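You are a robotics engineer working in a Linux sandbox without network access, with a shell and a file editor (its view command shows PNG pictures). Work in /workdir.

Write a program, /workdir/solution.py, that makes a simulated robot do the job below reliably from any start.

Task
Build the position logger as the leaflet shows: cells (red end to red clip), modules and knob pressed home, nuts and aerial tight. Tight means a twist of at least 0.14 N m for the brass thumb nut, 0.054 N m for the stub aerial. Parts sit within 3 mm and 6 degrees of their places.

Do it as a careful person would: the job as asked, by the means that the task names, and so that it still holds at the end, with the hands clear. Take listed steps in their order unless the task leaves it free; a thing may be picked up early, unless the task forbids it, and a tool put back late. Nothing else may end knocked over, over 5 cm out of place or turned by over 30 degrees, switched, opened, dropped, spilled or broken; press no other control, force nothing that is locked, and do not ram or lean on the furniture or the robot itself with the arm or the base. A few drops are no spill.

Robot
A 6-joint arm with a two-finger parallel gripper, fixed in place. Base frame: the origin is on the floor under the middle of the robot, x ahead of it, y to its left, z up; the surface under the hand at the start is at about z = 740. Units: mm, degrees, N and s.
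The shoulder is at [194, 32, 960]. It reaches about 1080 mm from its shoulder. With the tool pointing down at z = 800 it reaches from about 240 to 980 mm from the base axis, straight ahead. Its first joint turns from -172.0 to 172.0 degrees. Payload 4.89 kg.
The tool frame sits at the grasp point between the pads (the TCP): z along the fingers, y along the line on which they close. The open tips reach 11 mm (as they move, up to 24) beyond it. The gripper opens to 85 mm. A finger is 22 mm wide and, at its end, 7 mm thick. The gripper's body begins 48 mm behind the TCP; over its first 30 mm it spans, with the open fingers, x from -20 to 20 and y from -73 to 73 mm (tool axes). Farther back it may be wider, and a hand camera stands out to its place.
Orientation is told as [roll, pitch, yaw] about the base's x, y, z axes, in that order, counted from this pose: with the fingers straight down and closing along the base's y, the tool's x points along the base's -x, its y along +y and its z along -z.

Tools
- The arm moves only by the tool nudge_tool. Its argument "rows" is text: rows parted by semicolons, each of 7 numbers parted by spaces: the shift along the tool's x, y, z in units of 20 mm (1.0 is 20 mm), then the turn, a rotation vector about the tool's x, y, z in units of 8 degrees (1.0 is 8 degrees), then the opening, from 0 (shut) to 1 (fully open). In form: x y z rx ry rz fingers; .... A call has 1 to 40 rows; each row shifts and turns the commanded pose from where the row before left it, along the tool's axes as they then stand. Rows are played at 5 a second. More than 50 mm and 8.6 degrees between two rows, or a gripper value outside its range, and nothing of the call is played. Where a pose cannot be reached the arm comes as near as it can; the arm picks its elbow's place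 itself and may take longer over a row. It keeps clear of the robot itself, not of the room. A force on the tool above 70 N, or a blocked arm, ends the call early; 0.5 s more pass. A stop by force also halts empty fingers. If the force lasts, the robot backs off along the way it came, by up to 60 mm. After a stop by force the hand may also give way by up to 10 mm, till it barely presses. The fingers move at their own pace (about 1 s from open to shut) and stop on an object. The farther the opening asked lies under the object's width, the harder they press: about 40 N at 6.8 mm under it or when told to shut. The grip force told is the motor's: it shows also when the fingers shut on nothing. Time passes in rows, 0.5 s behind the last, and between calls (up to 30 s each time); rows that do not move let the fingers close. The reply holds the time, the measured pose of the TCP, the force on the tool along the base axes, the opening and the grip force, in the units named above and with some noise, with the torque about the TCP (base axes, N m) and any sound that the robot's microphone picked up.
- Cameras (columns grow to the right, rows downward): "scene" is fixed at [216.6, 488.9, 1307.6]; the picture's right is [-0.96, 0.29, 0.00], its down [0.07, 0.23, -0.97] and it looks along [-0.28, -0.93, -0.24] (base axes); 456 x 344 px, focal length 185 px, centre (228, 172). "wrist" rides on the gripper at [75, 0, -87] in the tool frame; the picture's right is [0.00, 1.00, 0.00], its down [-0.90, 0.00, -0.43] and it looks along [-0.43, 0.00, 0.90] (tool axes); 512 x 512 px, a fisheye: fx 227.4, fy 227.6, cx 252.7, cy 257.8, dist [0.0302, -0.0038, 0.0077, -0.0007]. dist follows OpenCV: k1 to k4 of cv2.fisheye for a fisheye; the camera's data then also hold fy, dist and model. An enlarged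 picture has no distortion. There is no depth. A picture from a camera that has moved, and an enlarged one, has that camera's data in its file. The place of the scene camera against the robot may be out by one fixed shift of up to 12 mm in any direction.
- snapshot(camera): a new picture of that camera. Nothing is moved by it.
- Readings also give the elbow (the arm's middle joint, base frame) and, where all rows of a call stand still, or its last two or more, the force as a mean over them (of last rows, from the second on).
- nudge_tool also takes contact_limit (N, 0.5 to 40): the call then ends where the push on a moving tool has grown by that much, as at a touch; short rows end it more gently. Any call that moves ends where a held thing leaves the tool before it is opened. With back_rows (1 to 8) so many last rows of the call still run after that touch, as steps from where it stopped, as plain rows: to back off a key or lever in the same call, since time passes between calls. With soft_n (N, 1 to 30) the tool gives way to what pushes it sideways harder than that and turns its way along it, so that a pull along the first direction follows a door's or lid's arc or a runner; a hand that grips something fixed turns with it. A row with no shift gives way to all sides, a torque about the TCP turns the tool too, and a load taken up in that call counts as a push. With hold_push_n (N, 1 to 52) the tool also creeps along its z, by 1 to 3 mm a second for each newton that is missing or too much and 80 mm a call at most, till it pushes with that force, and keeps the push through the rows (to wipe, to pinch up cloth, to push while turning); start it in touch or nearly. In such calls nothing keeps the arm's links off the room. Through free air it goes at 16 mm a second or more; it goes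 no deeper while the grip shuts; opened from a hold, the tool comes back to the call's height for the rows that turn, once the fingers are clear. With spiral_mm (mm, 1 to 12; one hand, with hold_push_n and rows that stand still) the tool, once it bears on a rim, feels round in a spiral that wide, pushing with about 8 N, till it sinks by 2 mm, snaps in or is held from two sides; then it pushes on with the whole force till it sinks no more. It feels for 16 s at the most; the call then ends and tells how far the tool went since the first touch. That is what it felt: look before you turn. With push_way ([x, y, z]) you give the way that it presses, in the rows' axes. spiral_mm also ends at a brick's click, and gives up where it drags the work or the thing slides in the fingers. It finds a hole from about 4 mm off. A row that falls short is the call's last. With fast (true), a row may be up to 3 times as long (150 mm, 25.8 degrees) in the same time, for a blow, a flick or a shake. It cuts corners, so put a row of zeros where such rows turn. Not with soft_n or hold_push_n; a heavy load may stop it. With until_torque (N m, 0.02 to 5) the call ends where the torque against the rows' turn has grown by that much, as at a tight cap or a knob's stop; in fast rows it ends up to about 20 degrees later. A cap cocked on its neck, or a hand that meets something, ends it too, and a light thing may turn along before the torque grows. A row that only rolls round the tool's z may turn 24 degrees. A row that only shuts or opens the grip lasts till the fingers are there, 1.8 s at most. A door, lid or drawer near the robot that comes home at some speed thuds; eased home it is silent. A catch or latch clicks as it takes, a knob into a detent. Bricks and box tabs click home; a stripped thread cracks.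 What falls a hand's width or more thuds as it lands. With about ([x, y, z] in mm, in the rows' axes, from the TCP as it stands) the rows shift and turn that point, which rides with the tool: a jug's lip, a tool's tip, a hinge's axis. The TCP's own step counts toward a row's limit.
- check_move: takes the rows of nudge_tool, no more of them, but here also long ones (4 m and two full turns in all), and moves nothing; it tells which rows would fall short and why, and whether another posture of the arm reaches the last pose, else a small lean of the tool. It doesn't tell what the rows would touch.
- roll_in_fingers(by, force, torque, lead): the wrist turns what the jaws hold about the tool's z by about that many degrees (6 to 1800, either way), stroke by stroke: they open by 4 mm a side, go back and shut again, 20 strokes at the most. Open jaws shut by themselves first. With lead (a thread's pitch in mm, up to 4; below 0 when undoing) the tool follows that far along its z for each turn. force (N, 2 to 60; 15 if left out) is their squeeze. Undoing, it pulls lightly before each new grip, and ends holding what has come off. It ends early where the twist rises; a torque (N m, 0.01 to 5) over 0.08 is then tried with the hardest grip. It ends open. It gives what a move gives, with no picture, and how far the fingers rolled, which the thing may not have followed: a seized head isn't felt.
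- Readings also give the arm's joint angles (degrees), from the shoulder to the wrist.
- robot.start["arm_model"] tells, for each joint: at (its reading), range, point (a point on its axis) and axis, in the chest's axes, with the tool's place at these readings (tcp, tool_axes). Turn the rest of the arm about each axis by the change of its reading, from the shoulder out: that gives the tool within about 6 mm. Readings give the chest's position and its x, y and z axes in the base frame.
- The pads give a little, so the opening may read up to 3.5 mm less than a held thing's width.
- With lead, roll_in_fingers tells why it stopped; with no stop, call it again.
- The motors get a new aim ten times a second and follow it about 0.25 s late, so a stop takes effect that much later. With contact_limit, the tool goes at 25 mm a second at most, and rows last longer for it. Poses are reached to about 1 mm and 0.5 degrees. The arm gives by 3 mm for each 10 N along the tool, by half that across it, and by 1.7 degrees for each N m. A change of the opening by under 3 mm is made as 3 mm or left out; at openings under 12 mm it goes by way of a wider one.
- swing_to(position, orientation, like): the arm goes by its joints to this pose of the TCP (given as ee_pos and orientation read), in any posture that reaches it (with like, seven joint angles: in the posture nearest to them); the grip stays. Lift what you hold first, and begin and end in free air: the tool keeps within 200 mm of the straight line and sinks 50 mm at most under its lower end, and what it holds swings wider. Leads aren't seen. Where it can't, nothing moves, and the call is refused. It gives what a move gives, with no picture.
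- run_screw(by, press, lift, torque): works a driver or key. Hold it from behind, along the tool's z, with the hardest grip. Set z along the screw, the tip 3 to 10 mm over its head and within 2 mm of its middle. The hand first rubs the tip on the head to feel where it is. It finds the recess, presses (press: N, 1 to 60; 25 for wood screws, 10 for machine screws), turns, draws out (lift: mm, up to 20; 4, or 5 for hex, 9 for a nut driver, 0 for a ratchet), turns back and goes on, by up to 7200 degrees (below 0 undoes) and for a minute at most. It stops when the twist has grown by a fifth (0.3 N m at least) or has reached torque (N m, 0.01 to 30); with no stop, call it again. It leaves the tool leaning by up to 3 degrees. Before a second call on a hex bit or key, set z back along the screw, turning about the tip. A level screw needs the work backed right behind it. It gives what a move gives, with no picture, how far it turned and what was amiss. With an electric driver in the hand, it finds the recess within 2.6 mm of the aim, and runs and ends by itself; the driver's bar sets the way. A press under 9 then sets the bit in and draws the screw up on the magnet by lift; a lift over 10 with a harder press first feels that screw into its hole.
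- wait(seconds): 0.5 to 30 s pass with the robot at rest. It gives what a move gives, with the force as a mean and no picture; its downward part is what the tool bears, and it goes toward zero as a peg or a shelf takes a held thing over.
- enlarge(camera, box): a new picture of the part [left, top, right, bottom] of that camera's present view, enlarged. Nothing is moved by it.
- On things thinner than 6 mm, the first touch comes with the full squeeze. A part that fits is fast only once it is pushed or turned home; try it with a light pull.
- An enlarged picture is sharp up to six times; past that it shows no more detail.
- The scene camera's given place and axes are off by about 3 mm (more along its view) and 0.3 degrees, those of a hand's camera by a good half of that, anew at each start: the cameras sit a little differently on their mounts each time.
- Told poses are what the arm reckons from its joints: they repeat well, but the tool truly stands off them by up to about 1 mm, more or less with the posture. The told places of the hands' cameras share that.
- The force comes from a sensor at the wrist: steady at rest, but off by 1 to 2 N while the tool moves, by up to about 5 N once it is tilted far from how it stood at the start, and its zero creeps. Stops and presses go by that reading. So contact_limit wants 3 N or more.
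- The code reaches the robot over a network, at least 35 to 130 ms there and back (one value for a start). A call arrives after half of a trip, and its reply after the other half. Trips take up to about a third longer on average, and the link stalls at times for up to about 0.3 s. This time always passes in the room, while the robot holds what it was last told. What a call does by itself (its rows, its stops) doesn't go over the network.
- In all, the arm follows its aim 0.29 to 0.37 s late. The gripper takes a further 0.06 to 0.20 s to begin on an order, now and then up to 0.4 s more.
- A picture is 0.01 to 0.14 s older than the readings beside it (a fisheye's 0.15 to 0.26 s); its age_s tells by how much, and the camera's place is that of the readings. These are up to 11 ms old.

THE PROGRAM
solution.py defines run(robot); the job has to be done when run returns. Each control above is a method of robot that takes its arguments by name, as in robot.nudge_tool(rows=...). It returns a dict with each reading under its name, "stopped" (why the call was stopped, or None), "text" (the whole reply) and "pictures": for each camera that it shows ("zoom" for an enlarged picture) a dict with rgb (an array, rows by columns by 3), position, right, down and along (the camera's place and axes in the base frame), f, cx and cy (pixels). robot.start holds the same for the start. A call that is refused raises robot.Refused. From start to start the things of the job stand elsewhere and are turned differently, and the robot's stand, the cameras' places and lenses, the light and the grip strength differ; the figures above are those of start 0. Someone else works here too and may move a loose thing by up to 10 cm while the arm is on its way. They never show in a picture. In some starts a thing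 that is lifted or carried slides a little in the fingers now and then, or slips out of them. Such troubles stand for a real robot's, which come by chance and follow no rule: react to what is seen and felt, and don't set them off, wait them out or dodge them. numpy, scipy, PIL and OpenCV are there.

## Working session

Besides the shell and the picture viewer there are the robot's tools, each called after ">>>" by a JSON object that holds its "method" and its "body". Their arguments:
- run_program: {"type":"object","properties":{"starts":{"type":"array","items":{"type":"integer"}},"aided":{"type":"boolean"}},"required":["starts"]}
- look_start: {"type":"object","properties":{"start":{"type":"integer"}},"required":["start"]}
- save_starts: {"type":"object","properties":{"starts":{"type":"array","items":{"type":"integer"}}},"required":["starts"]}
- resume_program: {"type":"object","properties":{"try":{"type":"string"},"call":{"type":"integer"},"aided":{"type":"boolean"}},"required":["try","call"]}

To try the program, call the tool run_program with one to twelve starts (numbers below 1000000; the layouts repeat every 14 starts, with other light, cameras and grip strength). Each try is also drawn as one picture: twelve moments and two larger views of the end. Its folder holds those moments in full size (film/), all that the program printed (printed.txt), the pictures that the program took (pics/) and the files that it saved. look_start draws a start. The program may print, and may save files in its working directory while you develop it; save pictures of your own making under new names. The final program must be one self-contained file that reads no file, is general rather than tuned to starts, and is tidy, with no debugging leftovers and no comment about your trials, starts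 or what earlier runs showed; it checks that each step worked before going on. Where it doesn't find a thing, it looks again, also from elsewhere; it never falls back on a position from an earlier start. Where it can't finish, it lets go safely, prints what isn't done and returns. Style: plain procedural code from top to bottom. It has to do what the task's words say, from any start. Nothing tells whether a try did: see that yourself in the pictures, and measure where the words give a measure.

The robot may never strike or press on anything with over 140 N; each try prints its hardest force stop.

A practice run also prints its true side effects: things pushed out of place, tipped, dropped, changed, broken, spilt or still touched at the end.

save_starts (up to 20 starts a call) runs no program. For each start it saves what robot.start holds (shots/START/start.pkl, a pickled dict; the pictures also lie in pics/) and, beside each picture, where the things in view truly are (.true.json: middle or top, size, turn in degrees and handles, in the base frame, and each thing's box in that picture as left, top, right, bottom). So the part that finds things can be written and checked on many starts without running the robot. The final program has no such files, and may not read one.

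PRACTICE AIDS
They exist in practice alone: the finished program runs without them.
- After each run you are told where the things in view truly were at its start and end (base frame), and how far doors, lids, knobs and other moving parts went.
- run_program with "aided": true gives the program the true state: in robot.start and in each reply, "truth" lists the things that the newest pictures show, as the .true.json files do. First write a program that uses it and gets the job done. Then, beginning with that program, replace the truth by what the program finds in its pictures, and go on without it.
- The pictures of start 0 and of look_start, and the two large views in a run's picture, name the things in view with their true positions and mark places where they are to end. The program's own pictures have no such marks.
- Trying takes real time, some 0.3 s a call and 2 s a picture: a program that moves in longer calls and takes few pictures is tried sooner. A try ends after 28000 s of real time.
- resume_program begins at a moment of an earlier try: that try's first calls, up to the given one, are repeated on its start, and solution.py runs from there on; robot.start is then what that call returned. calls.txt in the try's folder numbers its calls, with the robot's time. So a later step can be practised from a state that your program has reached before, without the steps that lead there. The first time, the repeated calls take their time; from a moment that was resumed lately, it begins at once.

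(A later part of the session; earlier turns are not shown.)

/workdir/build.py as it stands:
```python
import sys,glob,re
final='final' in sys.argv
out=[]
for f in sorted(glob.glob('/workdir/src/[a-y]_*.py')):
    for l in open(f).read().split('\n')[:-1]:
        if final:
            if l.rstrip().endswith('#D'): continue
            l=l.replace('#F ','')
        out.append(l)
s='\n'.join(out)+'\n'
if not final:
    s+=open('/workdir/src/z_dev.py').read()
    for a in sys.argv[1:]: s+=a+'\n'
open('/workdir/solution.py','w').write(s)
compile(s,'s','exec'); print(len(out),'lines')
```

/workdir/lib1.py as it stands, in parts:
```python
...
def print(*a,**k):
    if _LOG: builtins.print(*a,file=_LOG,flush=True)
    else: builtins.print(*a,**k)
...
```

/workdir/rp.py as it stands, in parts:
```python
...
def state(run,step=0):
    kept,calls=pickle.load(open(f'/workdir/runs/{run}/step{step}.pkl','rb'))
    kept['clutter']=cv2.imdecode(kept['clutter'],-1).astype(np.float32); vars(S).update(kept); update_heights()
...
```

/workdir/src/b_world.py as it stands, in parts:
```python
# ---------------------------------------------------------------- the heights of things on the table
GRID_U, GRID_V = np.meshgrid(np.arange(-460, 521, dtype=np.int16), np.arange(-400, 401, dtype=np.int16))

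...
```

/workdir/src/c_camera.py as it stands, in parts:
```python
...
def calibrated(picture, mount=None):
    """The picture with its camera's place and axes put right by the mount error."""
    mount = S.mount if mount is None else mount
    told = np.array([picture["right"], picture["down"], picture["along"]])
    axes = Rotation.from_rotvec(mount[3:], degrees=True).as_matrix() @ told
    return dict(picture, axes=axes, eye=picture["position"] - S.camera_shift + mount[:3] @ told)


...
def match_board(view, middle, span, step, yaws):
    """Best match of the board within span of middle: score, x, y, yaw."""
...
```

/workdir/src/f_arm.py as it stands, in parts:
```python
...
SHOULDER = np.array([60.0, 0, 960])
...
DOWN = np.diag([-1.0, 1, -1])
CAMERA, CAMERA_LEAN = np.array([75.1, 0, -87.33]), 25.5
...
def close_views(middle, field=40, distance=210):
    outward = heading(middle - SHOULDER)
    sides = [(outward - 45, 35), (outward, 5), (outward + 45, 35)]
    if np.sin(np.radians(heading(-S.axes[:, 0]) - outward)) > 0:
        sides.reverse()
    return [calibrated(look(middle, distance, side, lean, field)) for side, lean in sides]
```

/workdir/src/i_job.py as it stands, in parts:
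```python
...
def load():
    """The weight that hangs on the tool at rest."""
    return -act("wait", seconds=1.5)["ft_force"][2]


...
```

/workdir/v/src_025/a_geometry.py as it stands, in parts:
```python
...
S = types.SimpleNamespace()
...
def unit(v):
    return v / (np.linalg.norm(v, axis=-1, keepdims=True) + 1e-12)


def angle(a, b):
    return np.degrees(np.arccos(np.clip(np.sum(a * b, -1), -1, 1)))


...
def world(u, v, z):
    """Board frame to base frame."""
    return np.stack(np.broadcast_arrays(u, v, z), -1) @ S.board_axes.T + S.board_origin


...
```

```bash
cd /workdir && sed -i 's/, dtype=np.int16//g' src/b_world.py && cat > t33.py <<'EOF'
from rp import *
truth=pickle.load(open('v/boards.pkl','rb'))
S.mount=np.zeros(6); S.camera_shift=np.zeros(3)
n_ok=0
for d in sorted(glob.glob('shots/*'),key=lambda d:int(d[6:])):
    n=int(d[6:]); s=pickle.load(open(d+'/start.pkl','rb')); sightings=[]
    for cam in ('wrist','scene'):
        score,x,y,yaw=match_board(calibrated(s['pictures'][cam]),SHOULDER,1100,6,range(0,360,15))
        if score > 0.62 or any(score + other > 0.9 and np.hypot(x - ox, y - oy) < 50 for other, ox, oy in sightings):
            e=np.hypot(x-truth[n%14][0],y-truth[n%14][1]); n_ok+=1
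            if e>25: print(n,'accepted with error',e,cam,score)
            break
        sightings.append((score,x,y))
    else: print(n,'look round',np.round(sightings,2).tolist(),truth[n%14][:2],s['ee_pos'])
print(n_ok)
EOF
python t33.py; cat > t34.py <<'EOF'
from rp import *
import collections
S.held=None; S.failed_grasps=[]
chosen_views=[]
def travel(p,a,o): chosen_views.append((p,a))
def zoom(px,h): return dict(right=X,down=Y,along=Z,position=np.zeros(3))
for run in ['025_start101','025_start102','025_start103','025_start108','018_start12','018_start14','015_start1','025_start111']:
    try: state(run,1)
    except Exception as e: print(run,e); continue
    S.out_of_reach=[]; S.point=world(0,0,900); S.axes=DOWN
    rows=[]
    for v in range(200,-251,-50):
        row=''
        for u in range(-400,451,50):
            chosen_views.clear()
            try:
                t=world(u,v,752); close_views(t)
                s=[unit(p+a@CAMERA-t) for p,a in chosen_views]
                spread=max(angle(a,b) for a in s for b in s); row+=f'{spread:3.0f}'
            except OutOfReach: row+='  -'
        rows.append(f'{v:5d}'+row)
    print(run,S.board.round()); print('\n'.join(rows))
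EOF
time python t34.py
```

```text
7 look round [[0.33, 538.0, -512.0], [0.54, 556.0, -542.0]] [ 549.66 -510.48] [-30.0, -559.4, 1055.7]
5025 accepted with error 26.180017188688023 scene 0.6589427590370178
5057 look round [[0.45, 400.0, -992.0], [0.53, 550.0, -320.0]] [ 550.31 -310.33] [232.5, -561.5, 1086.7]
72Traceback (most recent call last):
  File "/workdir/t34.py", line 17, in <module>
    t=world(u,v,752); close_views(t)
                      ~~~~~~~~~~~^^^
  File "/workdir/src/f_arm.py", line 279, in close_views
    return [calibrated(look(middle, distance, side, lean, field)) for side, lean in sides]
                       ~~~~^^^^^^^^^^^^^^^^^^^^^^^^^^^^^^^^^^^^^
  File "/workdir/src/f_arm.py", line 268, in look
    travel(points[best], axes[best], FULL_OPENING)
    ~~~~~~^^^^^^^^^^^^^^^^^^^^^^^^^^^^^^^^^^^^^^^^
  File "/workdir/src/f_arm.py", line 202, in travel
    poses = route(point, axes, opening, bulge)
  File "/workdir/src/f_arm.py", line 183, in route
    gap = S.reading["finger_gap"]
          ^^^^^^^^^
AttributeError: 'types.SimpleNamespace' object has no attribute 'reading'

real	0m2.870s
user	0m2.962s
sys	0m0.108s
```

```bash
cd /workdir && python - <<'EOF'
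s=open('t34.py').read()
s=s.replace("for run in [","import rp; rp.travel=travel; rp.zoom=zoom\nfor run in [",1).replace("'025_start102','025_start103','025_start108','018_start12','018_start14','015_start1','025_start111'","'025_start108','018_start12','018_start14'")
open('t34.py','w').write(s)
EOF
time python t34.py
```

```text
025_start101 [ 550. -310.   -0.  270.]
  200 48 48 48 48 48 48 48 48 48 48 48 48 48 48 48 48 60 41
  150 48 48 48 48 48 48 48 48 48 48 48 48 48 48 48 48 48 60
  100 48 48 48 48 48 48 48 48 48 48 48 48 48 48 48 48 48 54
   50 48 48 48 48 48 48 48 48 48 48 48 48 48 48 48 48 48 48
    0 48 48 48 48 48 48 48 48 48 48 48 48 48 48 48 48 48 48
  -50 48 48 48 48 48 48 48 48 48 48 48 48 48 48 48 48 48 48
 -100 48 48 48 48 48 48 48 48 48 48 48 48 48 48 48 48 48 48
 -150 48 48 48 48 48 48 48 48 48 48 48 48 48 48 48 48 48 48
 -200 60 67 67 67 60 48 48 48 48 48 48 48 48 48 48 48 48 48
 -250 70 67 67 67 70 67 48 48 48 48 48 48 48 48 48 48 48 48
025_start108 [ 650. -410.   -0.  270.]
  200 48 48 48 48 48 48 48 48 48 48 48 44 49 41 45 48 37 26
  150 48 48 48 48 48 48 48 48 48 48 48 48 48 60 41 45 48 51
  100 48 48 48 48 48 48 48 48 48 48 48 48 48 48 60 41 45 48
   50 48 48 48 48 48 48 48 48 48 48 48 48 48 48 48 60 41 45
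    0 48 48 48 48 48 48 48 48 48 48 48 48 48 48 48 54 60 45
  -50 48 48 48 48 48 48 48 48 48 48 48 48 48 48 48 48 54 41
 -100 48 48 48 48 48 48 48 48 48 48 48 48 48 48 48 48 48 60
 -150 48 48 48 48 48 48 48 48 48 48 48 48 48 48 48 48 48 54
 -200 48 48 48 48 48 48 48 48 48 48 48 48 48 48 48 48 48 48
 -250 48 48 48 48 48 48 48 48 48 48 48 48 48 48 48 48 48 48
018_start12 [324. 736.  -0. 315.]
  200 26 50 48 47 45 41 60 54 54 48 48 48 48 48 48 48 48 48
  150 50 48 45 41 60 54 48 48 48 48 48 48 48 48 48 48 48 48
  100 48 45 41 60 54 48 48 48 48 48 48 48 48 48 48 48 48 48
   50 45 54 60 48 48 48 48 48 48 48 48 48 48 48 48 48 48 48
    0 54 54 48 48 48 48 48 48 48 48 48 48 48 48 48 48 48 48
  -50 54 48 48 48 48 48 48 48 48 48 48 48 48 48 48 48 48 48
 -100 48 48 48 48 48 48 48 48 48 48 48 48 48 48 48 48 48 48
 -150 48 48 48 48 48 48 48 48 48 48 48 48 48 48 48 48 48 48
 -200 48 48 48 48 48 48 48 48 48 48 48 48 48 48 48 48 48 48
 -250 48 48 48 48 48 48 48 48 48 48 48 48 48 48 48 48 48 48
018_start14 [ 550. -510.   -0.  270.]
  200 48 48 48 48 48 48 48 48 48 48 48 48 57 41 45 48 37  -
  150 48 48 48 48 48 48 48 48 48 48 48 48 48 60 41 45 50 24
  100 48 48 48 48 48 48 48 48 48 48 48 48 48 51 60 45 47 51
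   50 48 48 48 48 48 48 48 48 48 48 48 48 48 48 54 41 45 48
    0 48 48 48 48 48 48 48 48 48 48 48 48 48 48 48 60 41 47
  -50 48 48 48 48 48 48 48 48 48 48 48 48 48 48 48 54 60 45
 -100 48 48 48 48 48 48 48 48 48 48 48 48 48 48 48 48 60 41
 -150 48 48 48 48 48 48 48 48 48 48 48 48 48 48 48 48 54 41
 -200 60 48 48 48 48 48 48 48 48 48 48 48 48 48 48 48 48 60
 -250 70 67 48 48 48 48 48 48 48 48 48 48 48 48 48 48 48 60
real	1m9.711s
user	1m1.075s
sys	0m8.823s
```

```bash
cd /workdir && for s in 101 102 103 104 106 108 111; do echo "== $s"; grep -E "TROUBLE|!!|HOLDS| free |lower|tips|has entered|survey" runs/025_start$s/out.txt | grep -v "torque asked\|no view\|survey 0" | cut -c1-170; done; grep -h "STEP 3" -A32 runs/025_start103/out.txt | cut -c1-150 | sed 's/the tool went.*//'
```

```text
== 101
248 455s !! check 0 14 would fall short: row 11, 12, 13, 14 (row 11: the arm would meet the robot's body; short by 12.0 mm and 2.0 degrees; no clear posture reaches the l
249 455s !! check 90 14 would fall short: row 12, 13, 14 (row 12: the arm would meet the robot's body; short by 27.0 mm and 3.0 degrees; no clear posture reaches the last
250 455s !! check 180 18 would fall short: row 16, 17, 18 (row 16: the arm would meet the robot's body; short by 28.0 mm and 2.0 degrees; no clear posture reaches the las
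251 455s !! check 0 14 would fall short: row 10, 11, 12, 13, 14 (row 10: the arm would meet the robot's body; short by 11.0 mm and 2.0 degrees; no clear posture reaches t
252 455s !! check 90 14 would fall short: row 12, 13, 14 (row 12: the arm would meet the robot's body; short by 45.0 mm and 5.0 degrees; no clear posture reaches the last
253 455s !! check 180 18 would fall short: row 16, 17, 18 (row 16: the arm would meet the robot's body; short by 48.0 mm and 4.0 degrees; no clear posture reaches the las
280 494s survey 22 ['pillar'] 
376 601s survey 1 [] 
975 1564s !! check 0 17 would fall short: row 15, 16, 17 (row 15: the arm would meet the robot's body; short by 6.0 mm and 2.0 degrees; no clear posture reaches the last 
976 1564s !! check 90 17 would fall short: row 16, 17 (row 16: the arm would meet the robot's body; short by 34.0 mm and 6.0 degrees; no clear posture reaches the last po
977 1564s !! check 180 18 would fall short: row 17, 18 (row 17: the arm would meet the robot's body; short by 33.0 mm and 4.0 degrees; no clear posture reaches the last p
== 102
294 493s survey 23 [] 
== 103
276 429s survey 21 [] 
465 730s    free [-1.06 -1.35 11.05] F [0.2, 0.5, -0.2] gap 26.00 
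480 756s    free [-0.76 -1.85 11.05] F [-0.9, 0.7, -0.4] gap 26.00 
480 756s TROUBLE the receiver did not enter its seat 
== 104
276 469s survey 21 [] 
== 106
276 469s survey 21 [] 
701 1149s    free [-0.17 -0.9  12.06] F [0.0, -0.4, -1.0] gap 26.00 
798 1275s survey 1 [] 
== 108
267 444s survey 20 [] 
== 111
303 512s survey 24 ['pillar'] 
399 626s survey 1 [] 
430 671s STEP 3 receiver real 1220 
442 686s identify [173.59   0.92 757.96] receiver [173.7   0.8 758.2] tilt 1 s1522 e0.63 c2.08 lead 1786 [o034]
442 686s pick lean 0.00 width 26.00 opening 34.00 cost 1.03 grasp [ 0.    0.   31.57] 
449 696s gap 26.00 F [0.2, 0.1, 0.1] 
453 701s in hand receiver slide 0.32 y 0.20 turn -0.11 edge 0.57 gap 26.00 [o035]
461 716s    touch w0.10 [0.14 0.05 7.65] F [0.1, 0.8, 1.2] gap 26.00 
462 723s    spiral [-0.76 -1.55  7.25] F [0.8, 0.7, 2.3] gap 26.00 
465 730s    free [-1.06 -1.35 11.05] F [0.2, 0.5, -0.2] gap 26.00 
468 732s in hand receiver slide 0.32 y 0.07 turn 0.06 edge 0.54 gap 26.00 [o036]
476 745s    touch w-0.20 [-0.26 -0.35  9.45] F [-3.0, 0.6, 0.6] gap 26.00 
477 750s    spiral [-1.26 -1.55  7.65] F [0.3, 0.7, 1.8] gap 26.00 
480 756s    free [-0.76 -1.85 11.05] F [-0.9, 0.7, -0.4] gap 26.00 
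480 756s TROUBLE the receiver did not enter its seat 
481 758s set down: tilt 0.00 lean 0.00 room 7.63 at [ 110. -142.  750.] 
484 761s in hand receiver slide 0.53 y 0.31 turn -0.51 edge 0.58 gap 26.00 [o037]
485 766s down 0.37 None [-0.1, 0.6, 1.0] 
497 783s identify [ 110.44 -142.09  758.38] receiver [ 110.4 -141.6  757.9] tilt 1 s1478 e0.63 c2.00 lead 1947 [o038]
497 783s pick lean 0.00 width 26.00 opening 34.00 cost 0.86 grasp [ 0.    0.   27.67] 
505 796s gap 26.00 F [-0.3, 0.8, -0.1] 
509 801s in hand receiver slide 0.22 y 0.24 turn 0.74 edge 0.53 gap 26.00 [o039]
517 814s    touch w0.60 [-0.16 -0.65  9.05] F [-1.4, 0.4, 0.8] gap 26.00 
518 827s    spiral [-1.06  0.05  5.65] F [-1.3, 0.6, 1.2] gap 26.00 
519 829s    push 20 [-0.86  0.35  4.85] F [-4.8, 4.4, 18.8] gap 26.00 
520 832s    push 32 [-0.36  0.05  0.05] F [-7.9, 7.2, 30.9] gap 26.00 heard: snap 
521 834s    unload [-0.26  0.05  0.15] F [-0.8, 0.7, 1.9] gap 26.00 
533 848s seated receiver [-0.29  0.25  0.23] turned 1.38 edge 0.54 col 1.92 snap True [o040]
533 848s STEP 4 compass real 1515 
545 862s identify [230.08 139.7  746.39] compass [230.1 139.9 746.1] tilt 0 s943 e0.65 c1.96 lead 269 [o041]
545 862s set down: tilt 0.00 lean -7.50 room 2.77 at [ 110. -142.  750.] 
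545 862s pick lean 7.50 width 22.00 opening 30.00 cost 0.15 grasp [ 2.22  0.   27.98] 
554 876s gap 22.00 F [0.3, 0.4, 1.4] 
555 878s set down: tilt 0.00 lean -7.50 room 2.22 at [ 110. -142.  750.] 
558 882s in hand compass slide 1.04 y 0.49 turn 0.01 edge 0.50 gap 22.00 [o042]
```

```bash
cd /workdir && cat > st2.py <<'EOF'
import re,glob,sys,collections,numpy as np
np.set_printoptions(precision=2,suppress=True,linewidth=200)
T=collections.defaultdict(list);SE=collections.defaultdict(list);E=collections.defaultdict(list);P=collections.defaultdict(list)
for f in sorted(sum((glob.glob(f'runs/{r}_start*/out.txt') for r in sys.argv[1:]),[])):
    kind=None
    for l in open(f):
        m=re.search(r'STEP \d+ (\w+)',l)
        if m: kind=m[1]
        m=re.search(r' touch w\S+ \[(.*?)\]',l)
        if m: T[kind].append(np.array(m[1].split(),float))
        m=re.search(r' (spiral|light) \[(.*?)\]',l)
        if m: E[kind].append(np.array(m[2].split(),float))
        m=re.search(r'seated \w+ \[(.*?)\] turned (\S+) edge (\S+)',l)
        if m: SE[kind].append(np.r_[np.array(m[1].split(),float),float(m[2]),float(m[3])])
        m=re.search(r'(light|spiral|push \d+|tips push).*heard: snap',l)
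        if m: P[kind].append(m[1])
for k in T:
    t,e,s=np.array(T[k]),np.array(E[k]),np.array(SE[k])
    print(f'{k:10s} n{len(t)} touch z {t[:,2].min():.1f}..{t[:,2].max():.1f} entered z {e[:,2].min():.1f}..{e[:,2].max():.1f} xy {e[:,:2].mean(0)} | seen mean {s[:,:3].mean(0)} max aside {np.hypot(s[:,0],s[:,1]).max():.1f} |z| {abs(s[:,2]).max():.1f} turn {s[:,3].max():.1f} edge min {s[:,4].min():.2f}',dict(collections.Counter(P[k])))
EOF
python st2.py 025
```

```text
cell       n14 touch z 5.7..13.6 entered z 0.1..2.1 xy [ 0.05 -0.4 ] | seen mean [-0.07 -0.32  0.61] max aside 0.6 |z| 0.9 turn 1.4 edge min 0.52 {'light': 11, 'push 20': 2, 'spiral': 1}
radio      n7 touch z 6.0..9.8 entered z 4.6..6.0 xy [-0.24 -0.6 ] | seen mean [ 0.26 -0.08  0.34] max aside 0.9 |z| 0.7 turn 3.4 edge min 0.59 {'push 20': 5, 'push 32': 2}
receiver   n9 touch z 6.9..9.4 entered z 3.3..7.7 xy [-0.32 -0.39] | seen mean [0.5  0.03 0.15] max aside 1.3 |z| 0.4 turn 1.4 edge min 0.42 {'push 32': 5, 'push 20': 2}
compass    n7 touch z 5.6..7.6 entered z 0.9..5.5 xy [ 0.02 -0.32] | seen mean [ 0.53 -0.14  0.39] max aside 0.8 |z| 1.0 turn 2.0 edge min 0.54 {'push 32': 2, 'push 20': 4, 'spiral': 1}
controller n7 touch z 7.3..9.8 entered z 5.0..6.5 xy [0.61 0.09] | seen mean [0.81 0.21 0.2 ] max aside 1.8 |z| 0.5 turn 1.1 edge min 0.48 {'push 32': 7}
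encoder    n8 touch z 7.0..10.4 entered z 3.7..7.9 xy [-0.28 -0.32] | seen mean [0.3  0.01 0.2 ] max aside 1.2 |z| 0.4 turn 3.5 edge min 0.46 {'push 20': 4, 'push 32': 3}
screen     n7 touch z 6.2..8.6 entered z 5.0..6.0 xy [-0.14 -0.18] | seen mean [0.52 0.11 0.07] max aside 1.5 |z| 0.4 turn 1.6 edge min 0.62 {'push 32': 6, 'push 20': 1}
charger    n7 touch z 6.1..8.0 entered z 0.2..5.1 xy [0.17 0.39] | seen mean [0.6  0.21 0.33] max aside 1.7 |z| 0.6 turn 1.6 edge min 0.46 {'spiral': 4, 'push 20': 2, 'push 32': 1}
pillar     n24 touch z -0.2..33.6 entered z -0.8..0.8 xy [ 0.25 -0.19] | seen mean [ 0.12 -0.4  -0.4 ] max aside 1.6 |z| 0.8 turn 1.4 edge min 0.44 {}
cover      n6 touch z -0.8..1.5 entered z -0.9..0.8 xy [ 0.15 -0.02] | seen mean [ 0.44 -0.1  -0.08] max aside 1.2 |z| 0.6 turn 2.0 edge min 0.62 {}
nut        n24 touch z 3.5..5.6 entered z 3.5..5.6 xy [ 0.   -0.04] | seen mean [-0.26 -0.01 -0.08] max aside 1.3 |z| 0.5 turn 3.0 edge min 0.49 {}
aerial     n6 touch z 3.1..5.7 entered z 3.1..5.7 xy [0.17 0.5 ] | seen mean [0.35 0.67 0.06] max aside 1.6 |z| 0.4 turn 0.9 edge min 0.49 {}
knob       n6 touch z 0.8..8.8 entered z 0.2..1.4 xy [0.11 0.54] | seen mean [ 0.09  0.41 -0.  ] max aside 1.1 |z| 0.4 turn 1.6 edge min 0.52 {'push 20': 4, 'push 32': 1, 'light': 1}
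```

```bash
cd /workdir && ls && wc -l src/*.py
```

```text
ba.py
ba2.py
ba3.py
build.py
cache.py
dev.py
e1.py
e2.py
e3.py
e4.py
e5.py
e6.py
e7.py
e8.py
ed.py
exp_data.py
flips.py
k.py
lg.sh
lib0.py
lib1.py
m.py
mont.py
pics
rp.py
runs
shot.py
shots
solution.py
src
st.py
st2.py
start0
t1.py
t10.py
t11.py
t12.py
t13.py
t14.py
t15.py
t16.py
t17.py
t18.py
t19.py
t2.py
t20.py
t21.py
t22.py
t23.py
t3.py
t30.py
t31.py
t32.py
t33.py
t34.py
t4.py
t5.py
t6.py
t7.py
t8.py
t9.py
undefined.py
v
vis.py
   82 src/a_geometry.py
   47 src/b_world.py
  115 src/c_camera.py
  147 src/d_models.py
  240 src/e_fit.py
  279 src/f_arm.py
  227 src/g_survey.py
  300 src/h_handling.py
  254 src/i_job.py
   82 src/z_dev.py
 1773 total
```

```bash
cd /workdir && python build.py final && python undefined.py; wc solution.py; sed -n 1,420p solution.py
```

```text
1655 lines
undefined []
unused ['run']
S never set set() S never read set()
 1655 10584 81155 solution.py
import re
import types
from contextlib import suppress

import cv2
import numpy as np
from scipy import ndimage
from scipy.optimize import least_squares
from scipy.spatial.transform import Rotation

S = types.SimpleNamespace()
X, Y, Z = np.eye(3)

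# ---------------------------------------------------------------- the kit
# Board frame: u along the labels, v towards the cell holders, z as in the base frame.
TABLE, TRAY, BOARD = 740.0, 750.0, 759.5
TABLE_FRONT, LEAFLET_FOOT = -255, 115
TRAY_OUTLINE = (0, -55, 620, 300)
PADS = {  # middle u, v, module width, depth, colour
    "radio": (61.0, 2.0, 26, 22, "yellow"),
    "receiver": (23.8, 2.0, 26, 26, "white"),
    "compass": (-10.3, 2.0, 20, 22, "purple"),
    "controller": (-58.5, 2.0, 46, 22, "teal"),
    "encoder": (45.0, -46.2, 24, 26, "black"),
    "screen": (-8.3, -46.2, 35, 33, "blue"),
    "charger": (-58.5, -46.2, 22, 24, "red"),
}
PLUGS = {"radio": 15.3, "receiver": 17.8, "compass": 12.8, "controller": 25.5, "encoder": 20.3, "screen": 22.9, "charger": 15.3}
CELL_SEATS = [(-42, 47), (42, 47)]
STUDS = [(-95, 60), (95, 60), (95, -60), (-95, -60)]
AERIAL_POST, HANDLE = (92.5, 3.4), (-8, 22)
# Middle u, v, width, depth and top of what is fixed to the tray, then of the board and what it bears.
HOLDERS = ([(170, v, width, 13, 756) for v, width in ((45, 19), (-15, 24), (-75, 21))]
           + [(245, v, width, 13, 756) for v, width in ((45, 32), (-15, 29), (-75, 21), (-140, 27))]
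           + [(u, v, 4, 4, 758.5) for u in (5, 47, 89, 131) for v in (-117, -167)]
           + [(180, v, 4, 4, 758.5) for v in (-127, -173)]
           + [(u, v, 6, 4, 757) for u in (-94, -46) for v in (-104.5, -127.5, -150.5, -173.5)]
           + [(-215, v, 100, 10, 762) for v in (10, -120)])
FITTINGS = ([(0, 0, 210, 140, BOARD), (0, 0, 124, 158, BOARD), (0, 0, 228, 84, BOARD)]
            + [(u, v, 0.65 * width + 2, 9, 767.5) for u, v, width, _, _ in PADS.values()]
            + [(u, v, 68, 12, 762) for u, v in CELL_SEATS]
            + [(u + side, v, 8, 24, 770.5) for u, v in CELL_SEATS for side in (-24, 24)]
            + [(u + side, v, 3, 16, 776.5) for u, v in CELL_SEATS for side in (-34, 34)]
            + [(u, v, 5, 5, 794.5) for u, v in STUDS + [AERIAL_POST]])


# ---------------------------------------------------------------- geometry
def rot(axis, degrees):
    return Rotation.from_rotvec(np.multiply.outer(np.radians(degrees), axis)).as_matrix()


def unit(v):
    return v / (np.linalg.norm(v, axis=-1, keepdims=True) + 1e-12)


def angle(a, b):
    return np.degrees(np.arccos(np.clip(np.sum(a * b, -1), -1, 1)))


def heading(v):
    return np.degrees(np.arctan2(v[..., 1], v[..., 0]))


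def tool_axes(rpy):
    return Rotation.from_euler("xyz", rpy, degrees=True).as_matrix() @ np.diag([-1.0, 1, -1])


def world(u, v, z):
    """Board frame to base frame."""
    return np.stack(np.broadcast_arrays(u, v, z), -1) @ S.board_axes.T + S.board_origin


def on_board(points):
    """Base frame to board frame."""
    return (points - S.board_origin) @ S.board_axes


def set_board(x, y, lift, yaw):
    S.board = np.array([x, y, lift, yaw])
    S.board_origin, S.board_axes = S.board[:3], rot(Z, yaw)




# ---------------------------------------------------------------- the heights of things on the table
GRID_U, GRID_V = np.meshgrid(np.arange(-460, 521), np.arange(-400, 401))


def rectangle(u, v, width, depth):
    return (abs(GRID_U - u) <= width / 2) & (abs(GRID_V - v) <= depth / 2)


def cells_of(points):
    """Row and column in the height maps of points given in the board frame."""
    return np.clip(points[..., 1] + 400.5, 0, 800).astype(int), np.clip(points[..., 0] + 460.5, 0, 980).astype(int)


def kit_heights():
    heights = np.full(GRID_U.shape, TABLE, np.float32)
    for *outline, top in [(*TRAY_OUTLINE, TRAY)] + HOLDERS + FITTINGS:
        heights[rectangle(*outline)] = top
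    return heights


def grown(image, radius):
    disc = cv2.getStructuringElement(cv2.MORPH_ELLIPSE, (2 * radius + 1,) * 2)
    return cv2.dilate(image.astype(np.float32), disc).astype(image.dtype)


def with_parts(heights, parts):
    heights = heights.copy()
    for part in parts:
        model = S.models[part.kind]
        points = on_board(np.r_[model.points, model.edges] @ part.axes.T + part.origin)
        np.maximum.at(heights, cells_of(points), points[:, 2])
    return heights


def update_heights(without=None):
    """Sets the maps: what parts may rest on, and what the fingers and the rest of the hand must clear."""
    ground = with_parts(S.kit, S.fitted)
    S.support = -grown(-ground, 5), grown(ground, 8)
    S.heights = np.maximum(with_parts(ground, [part for part in S.loose if part is not without]), S.clutter)
    S.near_heights, S.wide_heights = grown(S.heights, 2), grown(S.heights, 10)


def height_over(heights, points):
    local = on_board(points)
    return local[..., 2] - heights[cells_of(local)]
# ---------------------------------------------------------------- pictures
def calibrated(picture, mount=None):
    """The picture with its camera's place and axes put right by the mount error."""
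    mount = S.mount if mount is None else mount
    told = np.array([picture["right"], picture["down"], picture["along"]])
    axes = Rotation.from_rotvec(mount[3:], degrees=True).as_matrix() @ told
    return dict(picture, axes=axes, eye=picture["position"] - S.camera_shift + mount[:3] @ told)


def project(view, points):
    local = (points - view["eye"]) @ view["axes"].T
    flat, depth = local[..., :2], local[..., 2:]
    if "dist" in view:
        radius = np.linalg.norm(flat, axis=-1, keepdims=True) + 1e-9
        theta = np.arctan2(radius, depth)
        flat = flat / radius * theta * np.polyval([*view["dist"][::-1], 1], theta**2)
    else:
        flat = flat / np.maximum(depth, 1)
    return flat * view["f"] + [view["cx"], view["cy"]]


def sample(image, pixels):
    flat = np.ascontiguousarray(pixels, np.float32).reshape(-1, pixels.shape[-2], 2)
    values = cv2.remap(image, flat, None, cv2.INTER_LINEAR)
    return values.reshape(pixels.shape[:-1] + image.shape[2:])


def inside(pixels, margin=2):
    return ((pixels > margin) & (pixels < 511 - margin)).all(-1)


def chroma(rgb):
    logs = np.log(rgb.astype(np.float32) + 20)
    return np.stack([logs[..., 0] - logs[..., 1], logs[..., 2] - logs[..., 1]], -1)


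# ---------------------------------------------------------------- finding the board
def board_template(step, yaw):
    """Chroma of the board from above, with a mask, on a grid along the base's axes."""
    paint = dict(green=(5, 105, 55), yellow=(200, 155, 15), white=(200, 200, 195), purple=(105, 30, 140),
                 teal=(5, 130, 120), black=(20, 20, 20), blue=(10, 70, 165), red=(185, 30, 20))
    x = np.arange(-135, 135.1, step)
    u, v, _ = np.moveaxis(np.stack(np.broadcast_arrays(x, x[:, None], 0), -1) @ rot(Z, yaw), -1, 0)
    image = np.full(u.shape + (3,), 150, np.float32)
    image[(abs(u) < 105) & (abs(v) < 70)] = paint["green"]
    image[(abs(abs(u) - 42) < 34) & (abs(v - 47) < 7)] = paint["black"]
    for pu, pv, width, depth, colour in PADS.values():
        image[(abs(u - pu) < width / 2 + 1.5) & (abs(v - pv) < depth / 2 + 1.5)] = paint[colour]
        image[(abs(u - pu) < width / 3) & (abs(v - pv) < 5)] = paint["black"]
    return chroma(image)


def match_board(view, middle, span, step, yaws):
    """Best match of the board within span of middle: score, x, y, yaw."""
    offsets = np.arange(-span - 135, span + 135.1, step)
    grid = np.stack(np.broadcast_arrays(middle[0] + offsets, middle[1] + offsets[:, None], BOARD), -1)
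    image = chroma(sample(view["rgb"], project(view, grid)))
    image[..., 0] = np.where(image[..., 1] - image[..., 0] < 1.1, image[..., 0], image[..., 0] / 2)
    found = []
    for yaw in yaws:
        scores = cv2.matchTemplate(image, board_template(step, yaw), cv2.TM_CCOEFF_NORMED)
        _, score, _, (column, row) = cv2.minMaxLoc(np.nan_to_num(scores, posinf=0))
        found.append((score, middle[0] - span + column * step, middle[1] - span + row * step, yaw))
    return max(found)


def pad_outlines():
    """Points on the white frames round the sockets and the directions across the frames."""
    points, across = [], []
    for name, (u, v, width, depth, _) in PADS.items():
        half = np.array([width + 2.8, depth + 2.8, 0]) / 2
        for normal in (X, Y, -X, -Y) if name != "receiver" else ():
            for s in np.linspace(-0.8, 0.8, 7):
                points.append([u, v, BOARD] + (normal + s * np.cross(Z, normal)) * half)
                across.append(normal)
    return np.array(points), np.array(across)


def fit_board(pictures):
    """Fits the board's place, and the camera's mount with it, to the white frames.

    Returns the share of the frames' points that agree with the fit."""
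    points, across = pad_outlines()
    guess = np.r_[S.board, S.mount]
    spread = np.array([1e3, 1e3, 5, 1e3, 3, 3, 3, 0.5, 0.5, 0.5])

    def pixels(values, picture, local):
        return project(calibrated(picture, values[4:]), local @ rot(Z, values[3]).T + values[:3])

    for span in (4.0, 2.0, 1.0):
        steps = np.linspace(-span, span, 41)
        seen = []
        for picture in pictures:
            white = cv2.GaussianBlur(picture["rgb"].min(-1).astype(np.float32), (0, 0), 0.7)
            lines = pixels(guess, picture, points[:, None] + steps[:, None] * across[:, None])
            profile = sample(white, lines)
            peak = np.clip(profile.argmax(1), 1, 39)
            rows = np.arange(len(points))
            good = inside(lines).all(1) & (profile[rows, peak] > profile.min(1) + 12) & (abs(peak - 20) < 19)
            along = pixels(guess, picture, points + np.cross(Z, across)) - lines[:, 20]
            seen.append((picture, good, lines[rows, peak][good], unit(along[good, ::-1] * [1, -1])))

        def misfit(values):
            errors = [((pixels(values, p, points[good]) - at) * normal).sum(1) for p, good, at, normal in seen]
            return np.concatenate(errors + [(values - np.r_[guess[:2], 0, guess[3], np.zeros(6)]) / spread])

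        result = least_squares(misfit, guess, loss="cauchy", f_scale=span / 2)
        guess = result.x
    share = (abs(result.fun) < 0.8).sum() / len(points) / len(pictures)
    if share > 0.3:
        set_board(*guess[:4])
        S.mount = guess[4:]
    return share


# ---------------------------------------------------------------- what the parts look like
# Each paint's plain colour, then how it shows in shade, in glare and lit by the blue table.
PAINTS = {
    "teal": ((4, 135, 125), (3, 80, 75), (110, 185, 175), (0, 80, 115)),
    "blue": ((0, 78, 175), (0, 35, 95), (70, 130, 215), (0, 50, 140)),
    "red": ((190, 28, 7), (95, 15, 5), (250, 120, 110), (85, 5, 25)),
    "yellow": ((208, 162, 5), (130, 100, 4), (245, 210, 90), (100, 110, 10)),
    "lemon": ((225, 194, 29), (120, 105, 15), (255, 240, 100), (140, 150, 30)),
    "purple": ((106, 27, 153), (55, 10, 85), (165, 110, 205), (45, 15, 130)),
    "white": ((225, 214, 203), (160, 148, 137), (255, 250, 245), (240, 225, 205)),
    "shaded": ((153, 145, 133), (80, 76, 66), (245, 232, 218), (90, 105, 120)),
    "tan": ((206, 162, 125), (106, 81, 55), (245, 200, 165), (130, 120, 110)),
    "black": ((20, 16, 10), (2, 1, 2), (75, 70, 62), (3, 28, 50)),
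    "hole": ((40, 32, 18), (0, 0, 0), (106, 96, 78), (60, 20, 0)),
    "rim": ((135, 126, 78), (59, 57, 29), (217, 201, 137), (70, 90, 80)),
    "metal": ((160, 152, 142), (75, 73, 68), (250, 245, 245), (70, 110, 150)),
    "brass": ((163, 121, 12), (90, 68, 4), (254, 204, 79), (55, 70, 8)),
    "clear": ((120, 135, 138), (150, 150, 150), (60, 65, 68), (70, 120, 90)),
    "glare": ((254, 210, 110), (250, 190, 50), (255, 240, 220), (255, 225, 180)),
}


def box(x, y, z0, z1, width, depth, top, side=None, bottom=None, turn=0):
    corners = np.array([[1, -1], [1, 1], [-1, 1], [-1, -1]]) * [width / 2, depth / 2]
    return corners @ rot(Z, turn)[:2, :2].T + [x, y], z0, z1, top, side or top, bottom or side or top


def rod(x, y, z0, z1, diameter, top, side=None, bottom=None, facets=20):
    corners = rot(Z, np.arange(facets) * 360 / facets)[:, :2, 0] * diameter / 2 * 1.006
    return corners + [x, y], z0, z1, top, side or top, bottom or side or top


def module(name, label, *fittings):
    _, _, width, depth, colour = PADS[name]
    solids = [box(0, 0, 10.3, 12, width, depth, colour, "rim", colour), box(0, 0, 0, 10.3, PLUGS[name], 5.8, "black"),
              box(0, -3.3, 0.8, 8.8, 3.5, 0.9, "black"), *fittings]
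    return solids + [box(0, 2.2 - depth / 2, 12, 12.02, label, 2.6, colour + " white")] * (label > 0)


def bore(length, diameter):
    return [rod(0, 0, length, length + 0.02, diameter, "hole"), rod(0, 0, -0.02, 0, diameter, "hole")]


SOLIDS = {
    "radio": module("radio", 11.4, box(-1, 2, 12, 14.5, 16.1, 13.1, "metal"), rod(10, 6, 12, 13.5, 2.3, "brass")),
    "receiver": module("receiver", 0, box(0, 0, 12, 16, 22, 22, "tan"), box(0, 0, 16, 16.02, 18, 18, "white")),
    "compass": module("compass", 14.3, box(0, 2.5, 12, 12.7, 4.2, 4.2, "black"), box(6, 7, 12, 12.8, 1.6, 2.8, "black")),
    "controller": module("controller", 24.7, box(-20.6, 0, 12, 14.7, 6.4, 7.3, "metal"),
                         box(2, 2, 12, 12.7, 6.8, 6.8, "black", turn=45),
                         box(-9, 3, 12, 13.4, 3.2, 4.2, "metal black"), box(14, 3, 12, 13.4, 3.2, 4.2, "metal black")),
    "encoder": module("encoder", 17.9, box(0, 0, 12, 18.4, 12, 12, "metal"), rod(0, 0, 18.4, 22.2, 7, "metal"),
                      rod(0, 0, 22.2, 39, 6, "metal")),
    "screen": module("screen", 14.7, box(0, 2, 12, 13.6, 34, 23, "black black metal", "black"),
                     box(0, -8.5, 13.6, 13.62, 15, 2, "brass")),
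    "charger": module("charger", 16.4, box(0, 9.7, 12, 14.6, 7.2, 6, "metal"), box(0, 0, 12, 13.3, 5, 4, "black")),
    "cell": [rod(0, 0, 0, 56.8, 18.2, "lemon", "lemon", "metal"), rod(0, 0, 56.8, 64.4, 18.3, "red")],
    "pillar": [rod(0, 0, 0, 24, 10.5, "white", "shaded", "white"), *bore(24, 5.5)],
    "nut": [rod(0, 0, 5, 14, 19.1, "brass glare", "brass", "brass glare", facets=24), rod(0, 0, 0, 5, 10.3, "brass glare"), *bore(14, 4.6)],
    "knob": [rod(0, 0, 0, 16, 17.2, "black"), rod(0, 0, 16, 16.02, 13.8, "metal white")],
    "aerial": [rod(0, 0, 0, 12, 13.5, "brass glare", "brass"), rod(0, 0, 12, 27, 12.5, "black"), rod(0, 0, 27, 57, 9, "black")],
    "handle": [box(0, 0, 14.5, 23.5, 59.5, 13.5, "black"), box(-24, 0, 3, 14.5, 9.5, 9.5, "black"), box(24, 0, 3, 14.5, 9.5, 9.5, "black")],
    "cover": [box(0, 0, 0, 3, 210, 140, "clear"), box(*HANDLE, 14.5, 23.5, 59.5, 13.5, "black"),
              rod(*AERIAL_POST, 3, 3.02, 11, "clear"), rod(*PADS["encoder"][:2], 3, 3.02, 9, "clear"),
              *(rod(u, v, 3, 3.02, 6, "clear") for u, v in STUDS)],
}


def directions(count):
    """Unit vectors spread evenly over the sphere."""
    z = np.linspace(1, -1, count)
    turn = np.arange(count) * np.pi * (3 - np.sqrt(5))
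    return np.stack([np.sqrt(1 - z * z) * np.cos(turn), np.sqrt(1 - z * z) * np.sin(turn), z], 1)


def build_model(solids):
    """Sample points on the faces and edges of a set of prisms."""
    rng = np.random.default_rng(0)
    faces, edges, hulls = [], [], []
    for corners, z0, z1, top, side, bottom in solids:
        low, high = (np.c_[corners, np.full(len(corners), z)] for z in (z0, z1))
        sides = np.roll(low, -1, 0) - low
        outward = unit(np.cross(sides, Z))
        hulls.append((np.r_[outward, [Z, -Z]], np.r_[(outward * low).sum(1), z1, -z0]))
        patches = [(ring.mean(0), ring[i] - ring.mean(0), sides[i], 0.5, normal, paint)
                   for ring, normal, paint in ((high, Z, top), (low, -Z, bottom)) for i in range(len(low))]
        lines = []
        for i in range(len(low)):
            if z1 - z0 > 0.5:
                patches.append((low[i], sides[i], (z1 - z0) * Z, 1, outward[i], side))
                lines += [(high[i], sides[i], outward[i], Z, False), (low[i], sides[i], outward[i], -Z, False),
                          (low[i], (z1 - z0) * Z, outward[i], outward[i - 1], len(low) == 20)]
            else:
                lines.append((high[i], sides[i], Z, Z, False) if z0 > 0 else (low[i], sides[i], -Z, -Z, False))
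        for start, a, b, share, normal, paint in patches:
            area = np.linalg.norm(np.cross(a, b)) * share
            count = int(area / (1.5 if paint != "clear" else 12) + rng.random())
            s, t = (np.arange(count) + rng.random()) / max(count, 1), (np.arange(count) * 0.618034 + rng.random()) % 1
            s, t = (s, t) if share == 1 else (np.sqrt(s), np.sqrt(s) * t)
            faces += [(start + i * a + j * b, normal, paint) for i, j in zip(s, t)]
        for start, line, first, second, smooth in lines:
            count = int(np.linalg.norm(line) / 0.7 + rng.random())
            edges += [(start + (i + 0.5) / count * line, unit(line), first, second, smooth) for i in range(count)]
    corners = np.concatenate([np.c_[s[0], np.full(len(s[0]), z)] for s in solids for z in s[1:3]])
    model = types.SimpleNamespace(hulls=hulls, corners=corners, middle=Z * corners[:, 2].max() / 2, round=len(solids[0][0]) > 4)
    model.radius = np.linalg.norm(corners - model.middle, axis=1).max()
    model.points, model.normals, paints = map(np.array, zip(*faces))
    model.paints, model.paint = np.unique(paints, return_inverse=True)
    model.edges, model.tangents, model.first, model.second, model.smooth = map(np.array, zip(*edges))
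    model.sights = directions(300)
    model.faces_seen, model.edges_seen = map(np.array, zip(*(visible(model, d) for d in model.sights)))
    return model


def visible(model, sight):
    """How much of each face sample, and which edge samples, show from the direction sight."""
    first, second = model.first @ sight > 0, model.second @ sight > 0
    weights = np.r_[np.maximum(model.normals @ sight, 0), np.where(model.smooth, first ^ second, first | second)]
    front = np.flatnonzero(weights)
    starts = np.r_[model.points + 0.005 * model.normals, model.edges + 0.05 * (model.first + model.second)][front]
    for normals, levels in model.hulls:
        rate = normals @ sight + 1e-9
        reach = (levels - starts @ normals.T) / rate
        weights[front[np.maximum(reach[:, rate < 0].max(1), 0) < reach[:, rate > 0].min(1)]] = 0
    weights = weights.astype(np.float32)
    return weights[:len(model.points)], weights[len(model.points):] * np.linalg.norm(np.cross(model.tangents, sight), axis=1)


def colour_bins(rgb):
    """Index of each colour in a table over two chromas and the brightness."""
    light = np.log(rgb.max(-1).astype(np.float32) + 20)
    cells = np.concatenate([chroma(rgb) * 12 + 28, (light[..., None] - 3) * 7], -1)
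    return np.ravel_multi_index(np.moveaxis(cells.astype(int), -1, 0), (56, 56, 20), mode="clip")


def colour_table(rgb, blur):
    counts = np.bincount(colour_bins(rgb).ravel(), minlength=56 * 56 * 20).reshape(56, 56, 20)
    return ndimage.gaussian_filter((counts / counts.sum()).astype(np.float32), blur).ravel()


def paint_table(palette):
    """How likely each colour is on a paint: blends of its plain colour with one of the others."""
    rng = np.random.default_rng(0)
    plain, others = np.array(palette[0]), rng.choice(palette[1:], 20000)
    rgb = (plain + (others - plain) * rng.random((20000, 1))**1.5) * rng.uniform(0.82, 1.18, (20000, 1))
    return colour_table(np.minimum(rgb, 255), 0.9)


# ---------------------------------------------------------------- measuring a part's pose
TABLE_HUE = (-0.45, 0.3)


def balanced(rgb):
    """Colours as they would be with a neutral tray of brightness 150."""
    rgb = rgb * S.white_balance
    return np.minimum(rgb * (150 / max(np.median(rgb.max(-1)), 100)), 255).astype(np.float32)


def clear_of_fingers(view, pixels):
    x, y = np.moveaxis((pixels - [view["cx"], view["cy"]]) / view["f"], -1, 0)
    return inside(pixels) & ((y < 0.135) | (abs(x) < 0.23) & (y < 0.42))


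def evidence(view, model, middle, span, masked=True):
    """A patch of the view round middle: how well each spot suits each paint, and its edges."""
    if "colours" not in view:
        view["colours"] = balanced(view["rgb"])
    along = unit(middle - view["eye"])
    right = unit(np.cross(view["axes"][1], along))
    axes = np.array([right, np.cross(along, right), along])
    distance = np.linalg.norm(middle - view["eye"])
    step = max(0.25, distance / view["f"] * 0.8)
    offsets = np.arange(-int(span / step), int(span / step) + 1) * step
    pixels = project(view, middle + offsets[:, None] * axes[0] + offsets[:, None, None] * axes[1])
    valid = clear_of_fingers(view, pixels) if masked else inside(pixels)
    valid[[0, -1]] = valid[:, [0, -1]] = False
    rgb = sample(view["colours"], pixels)
```

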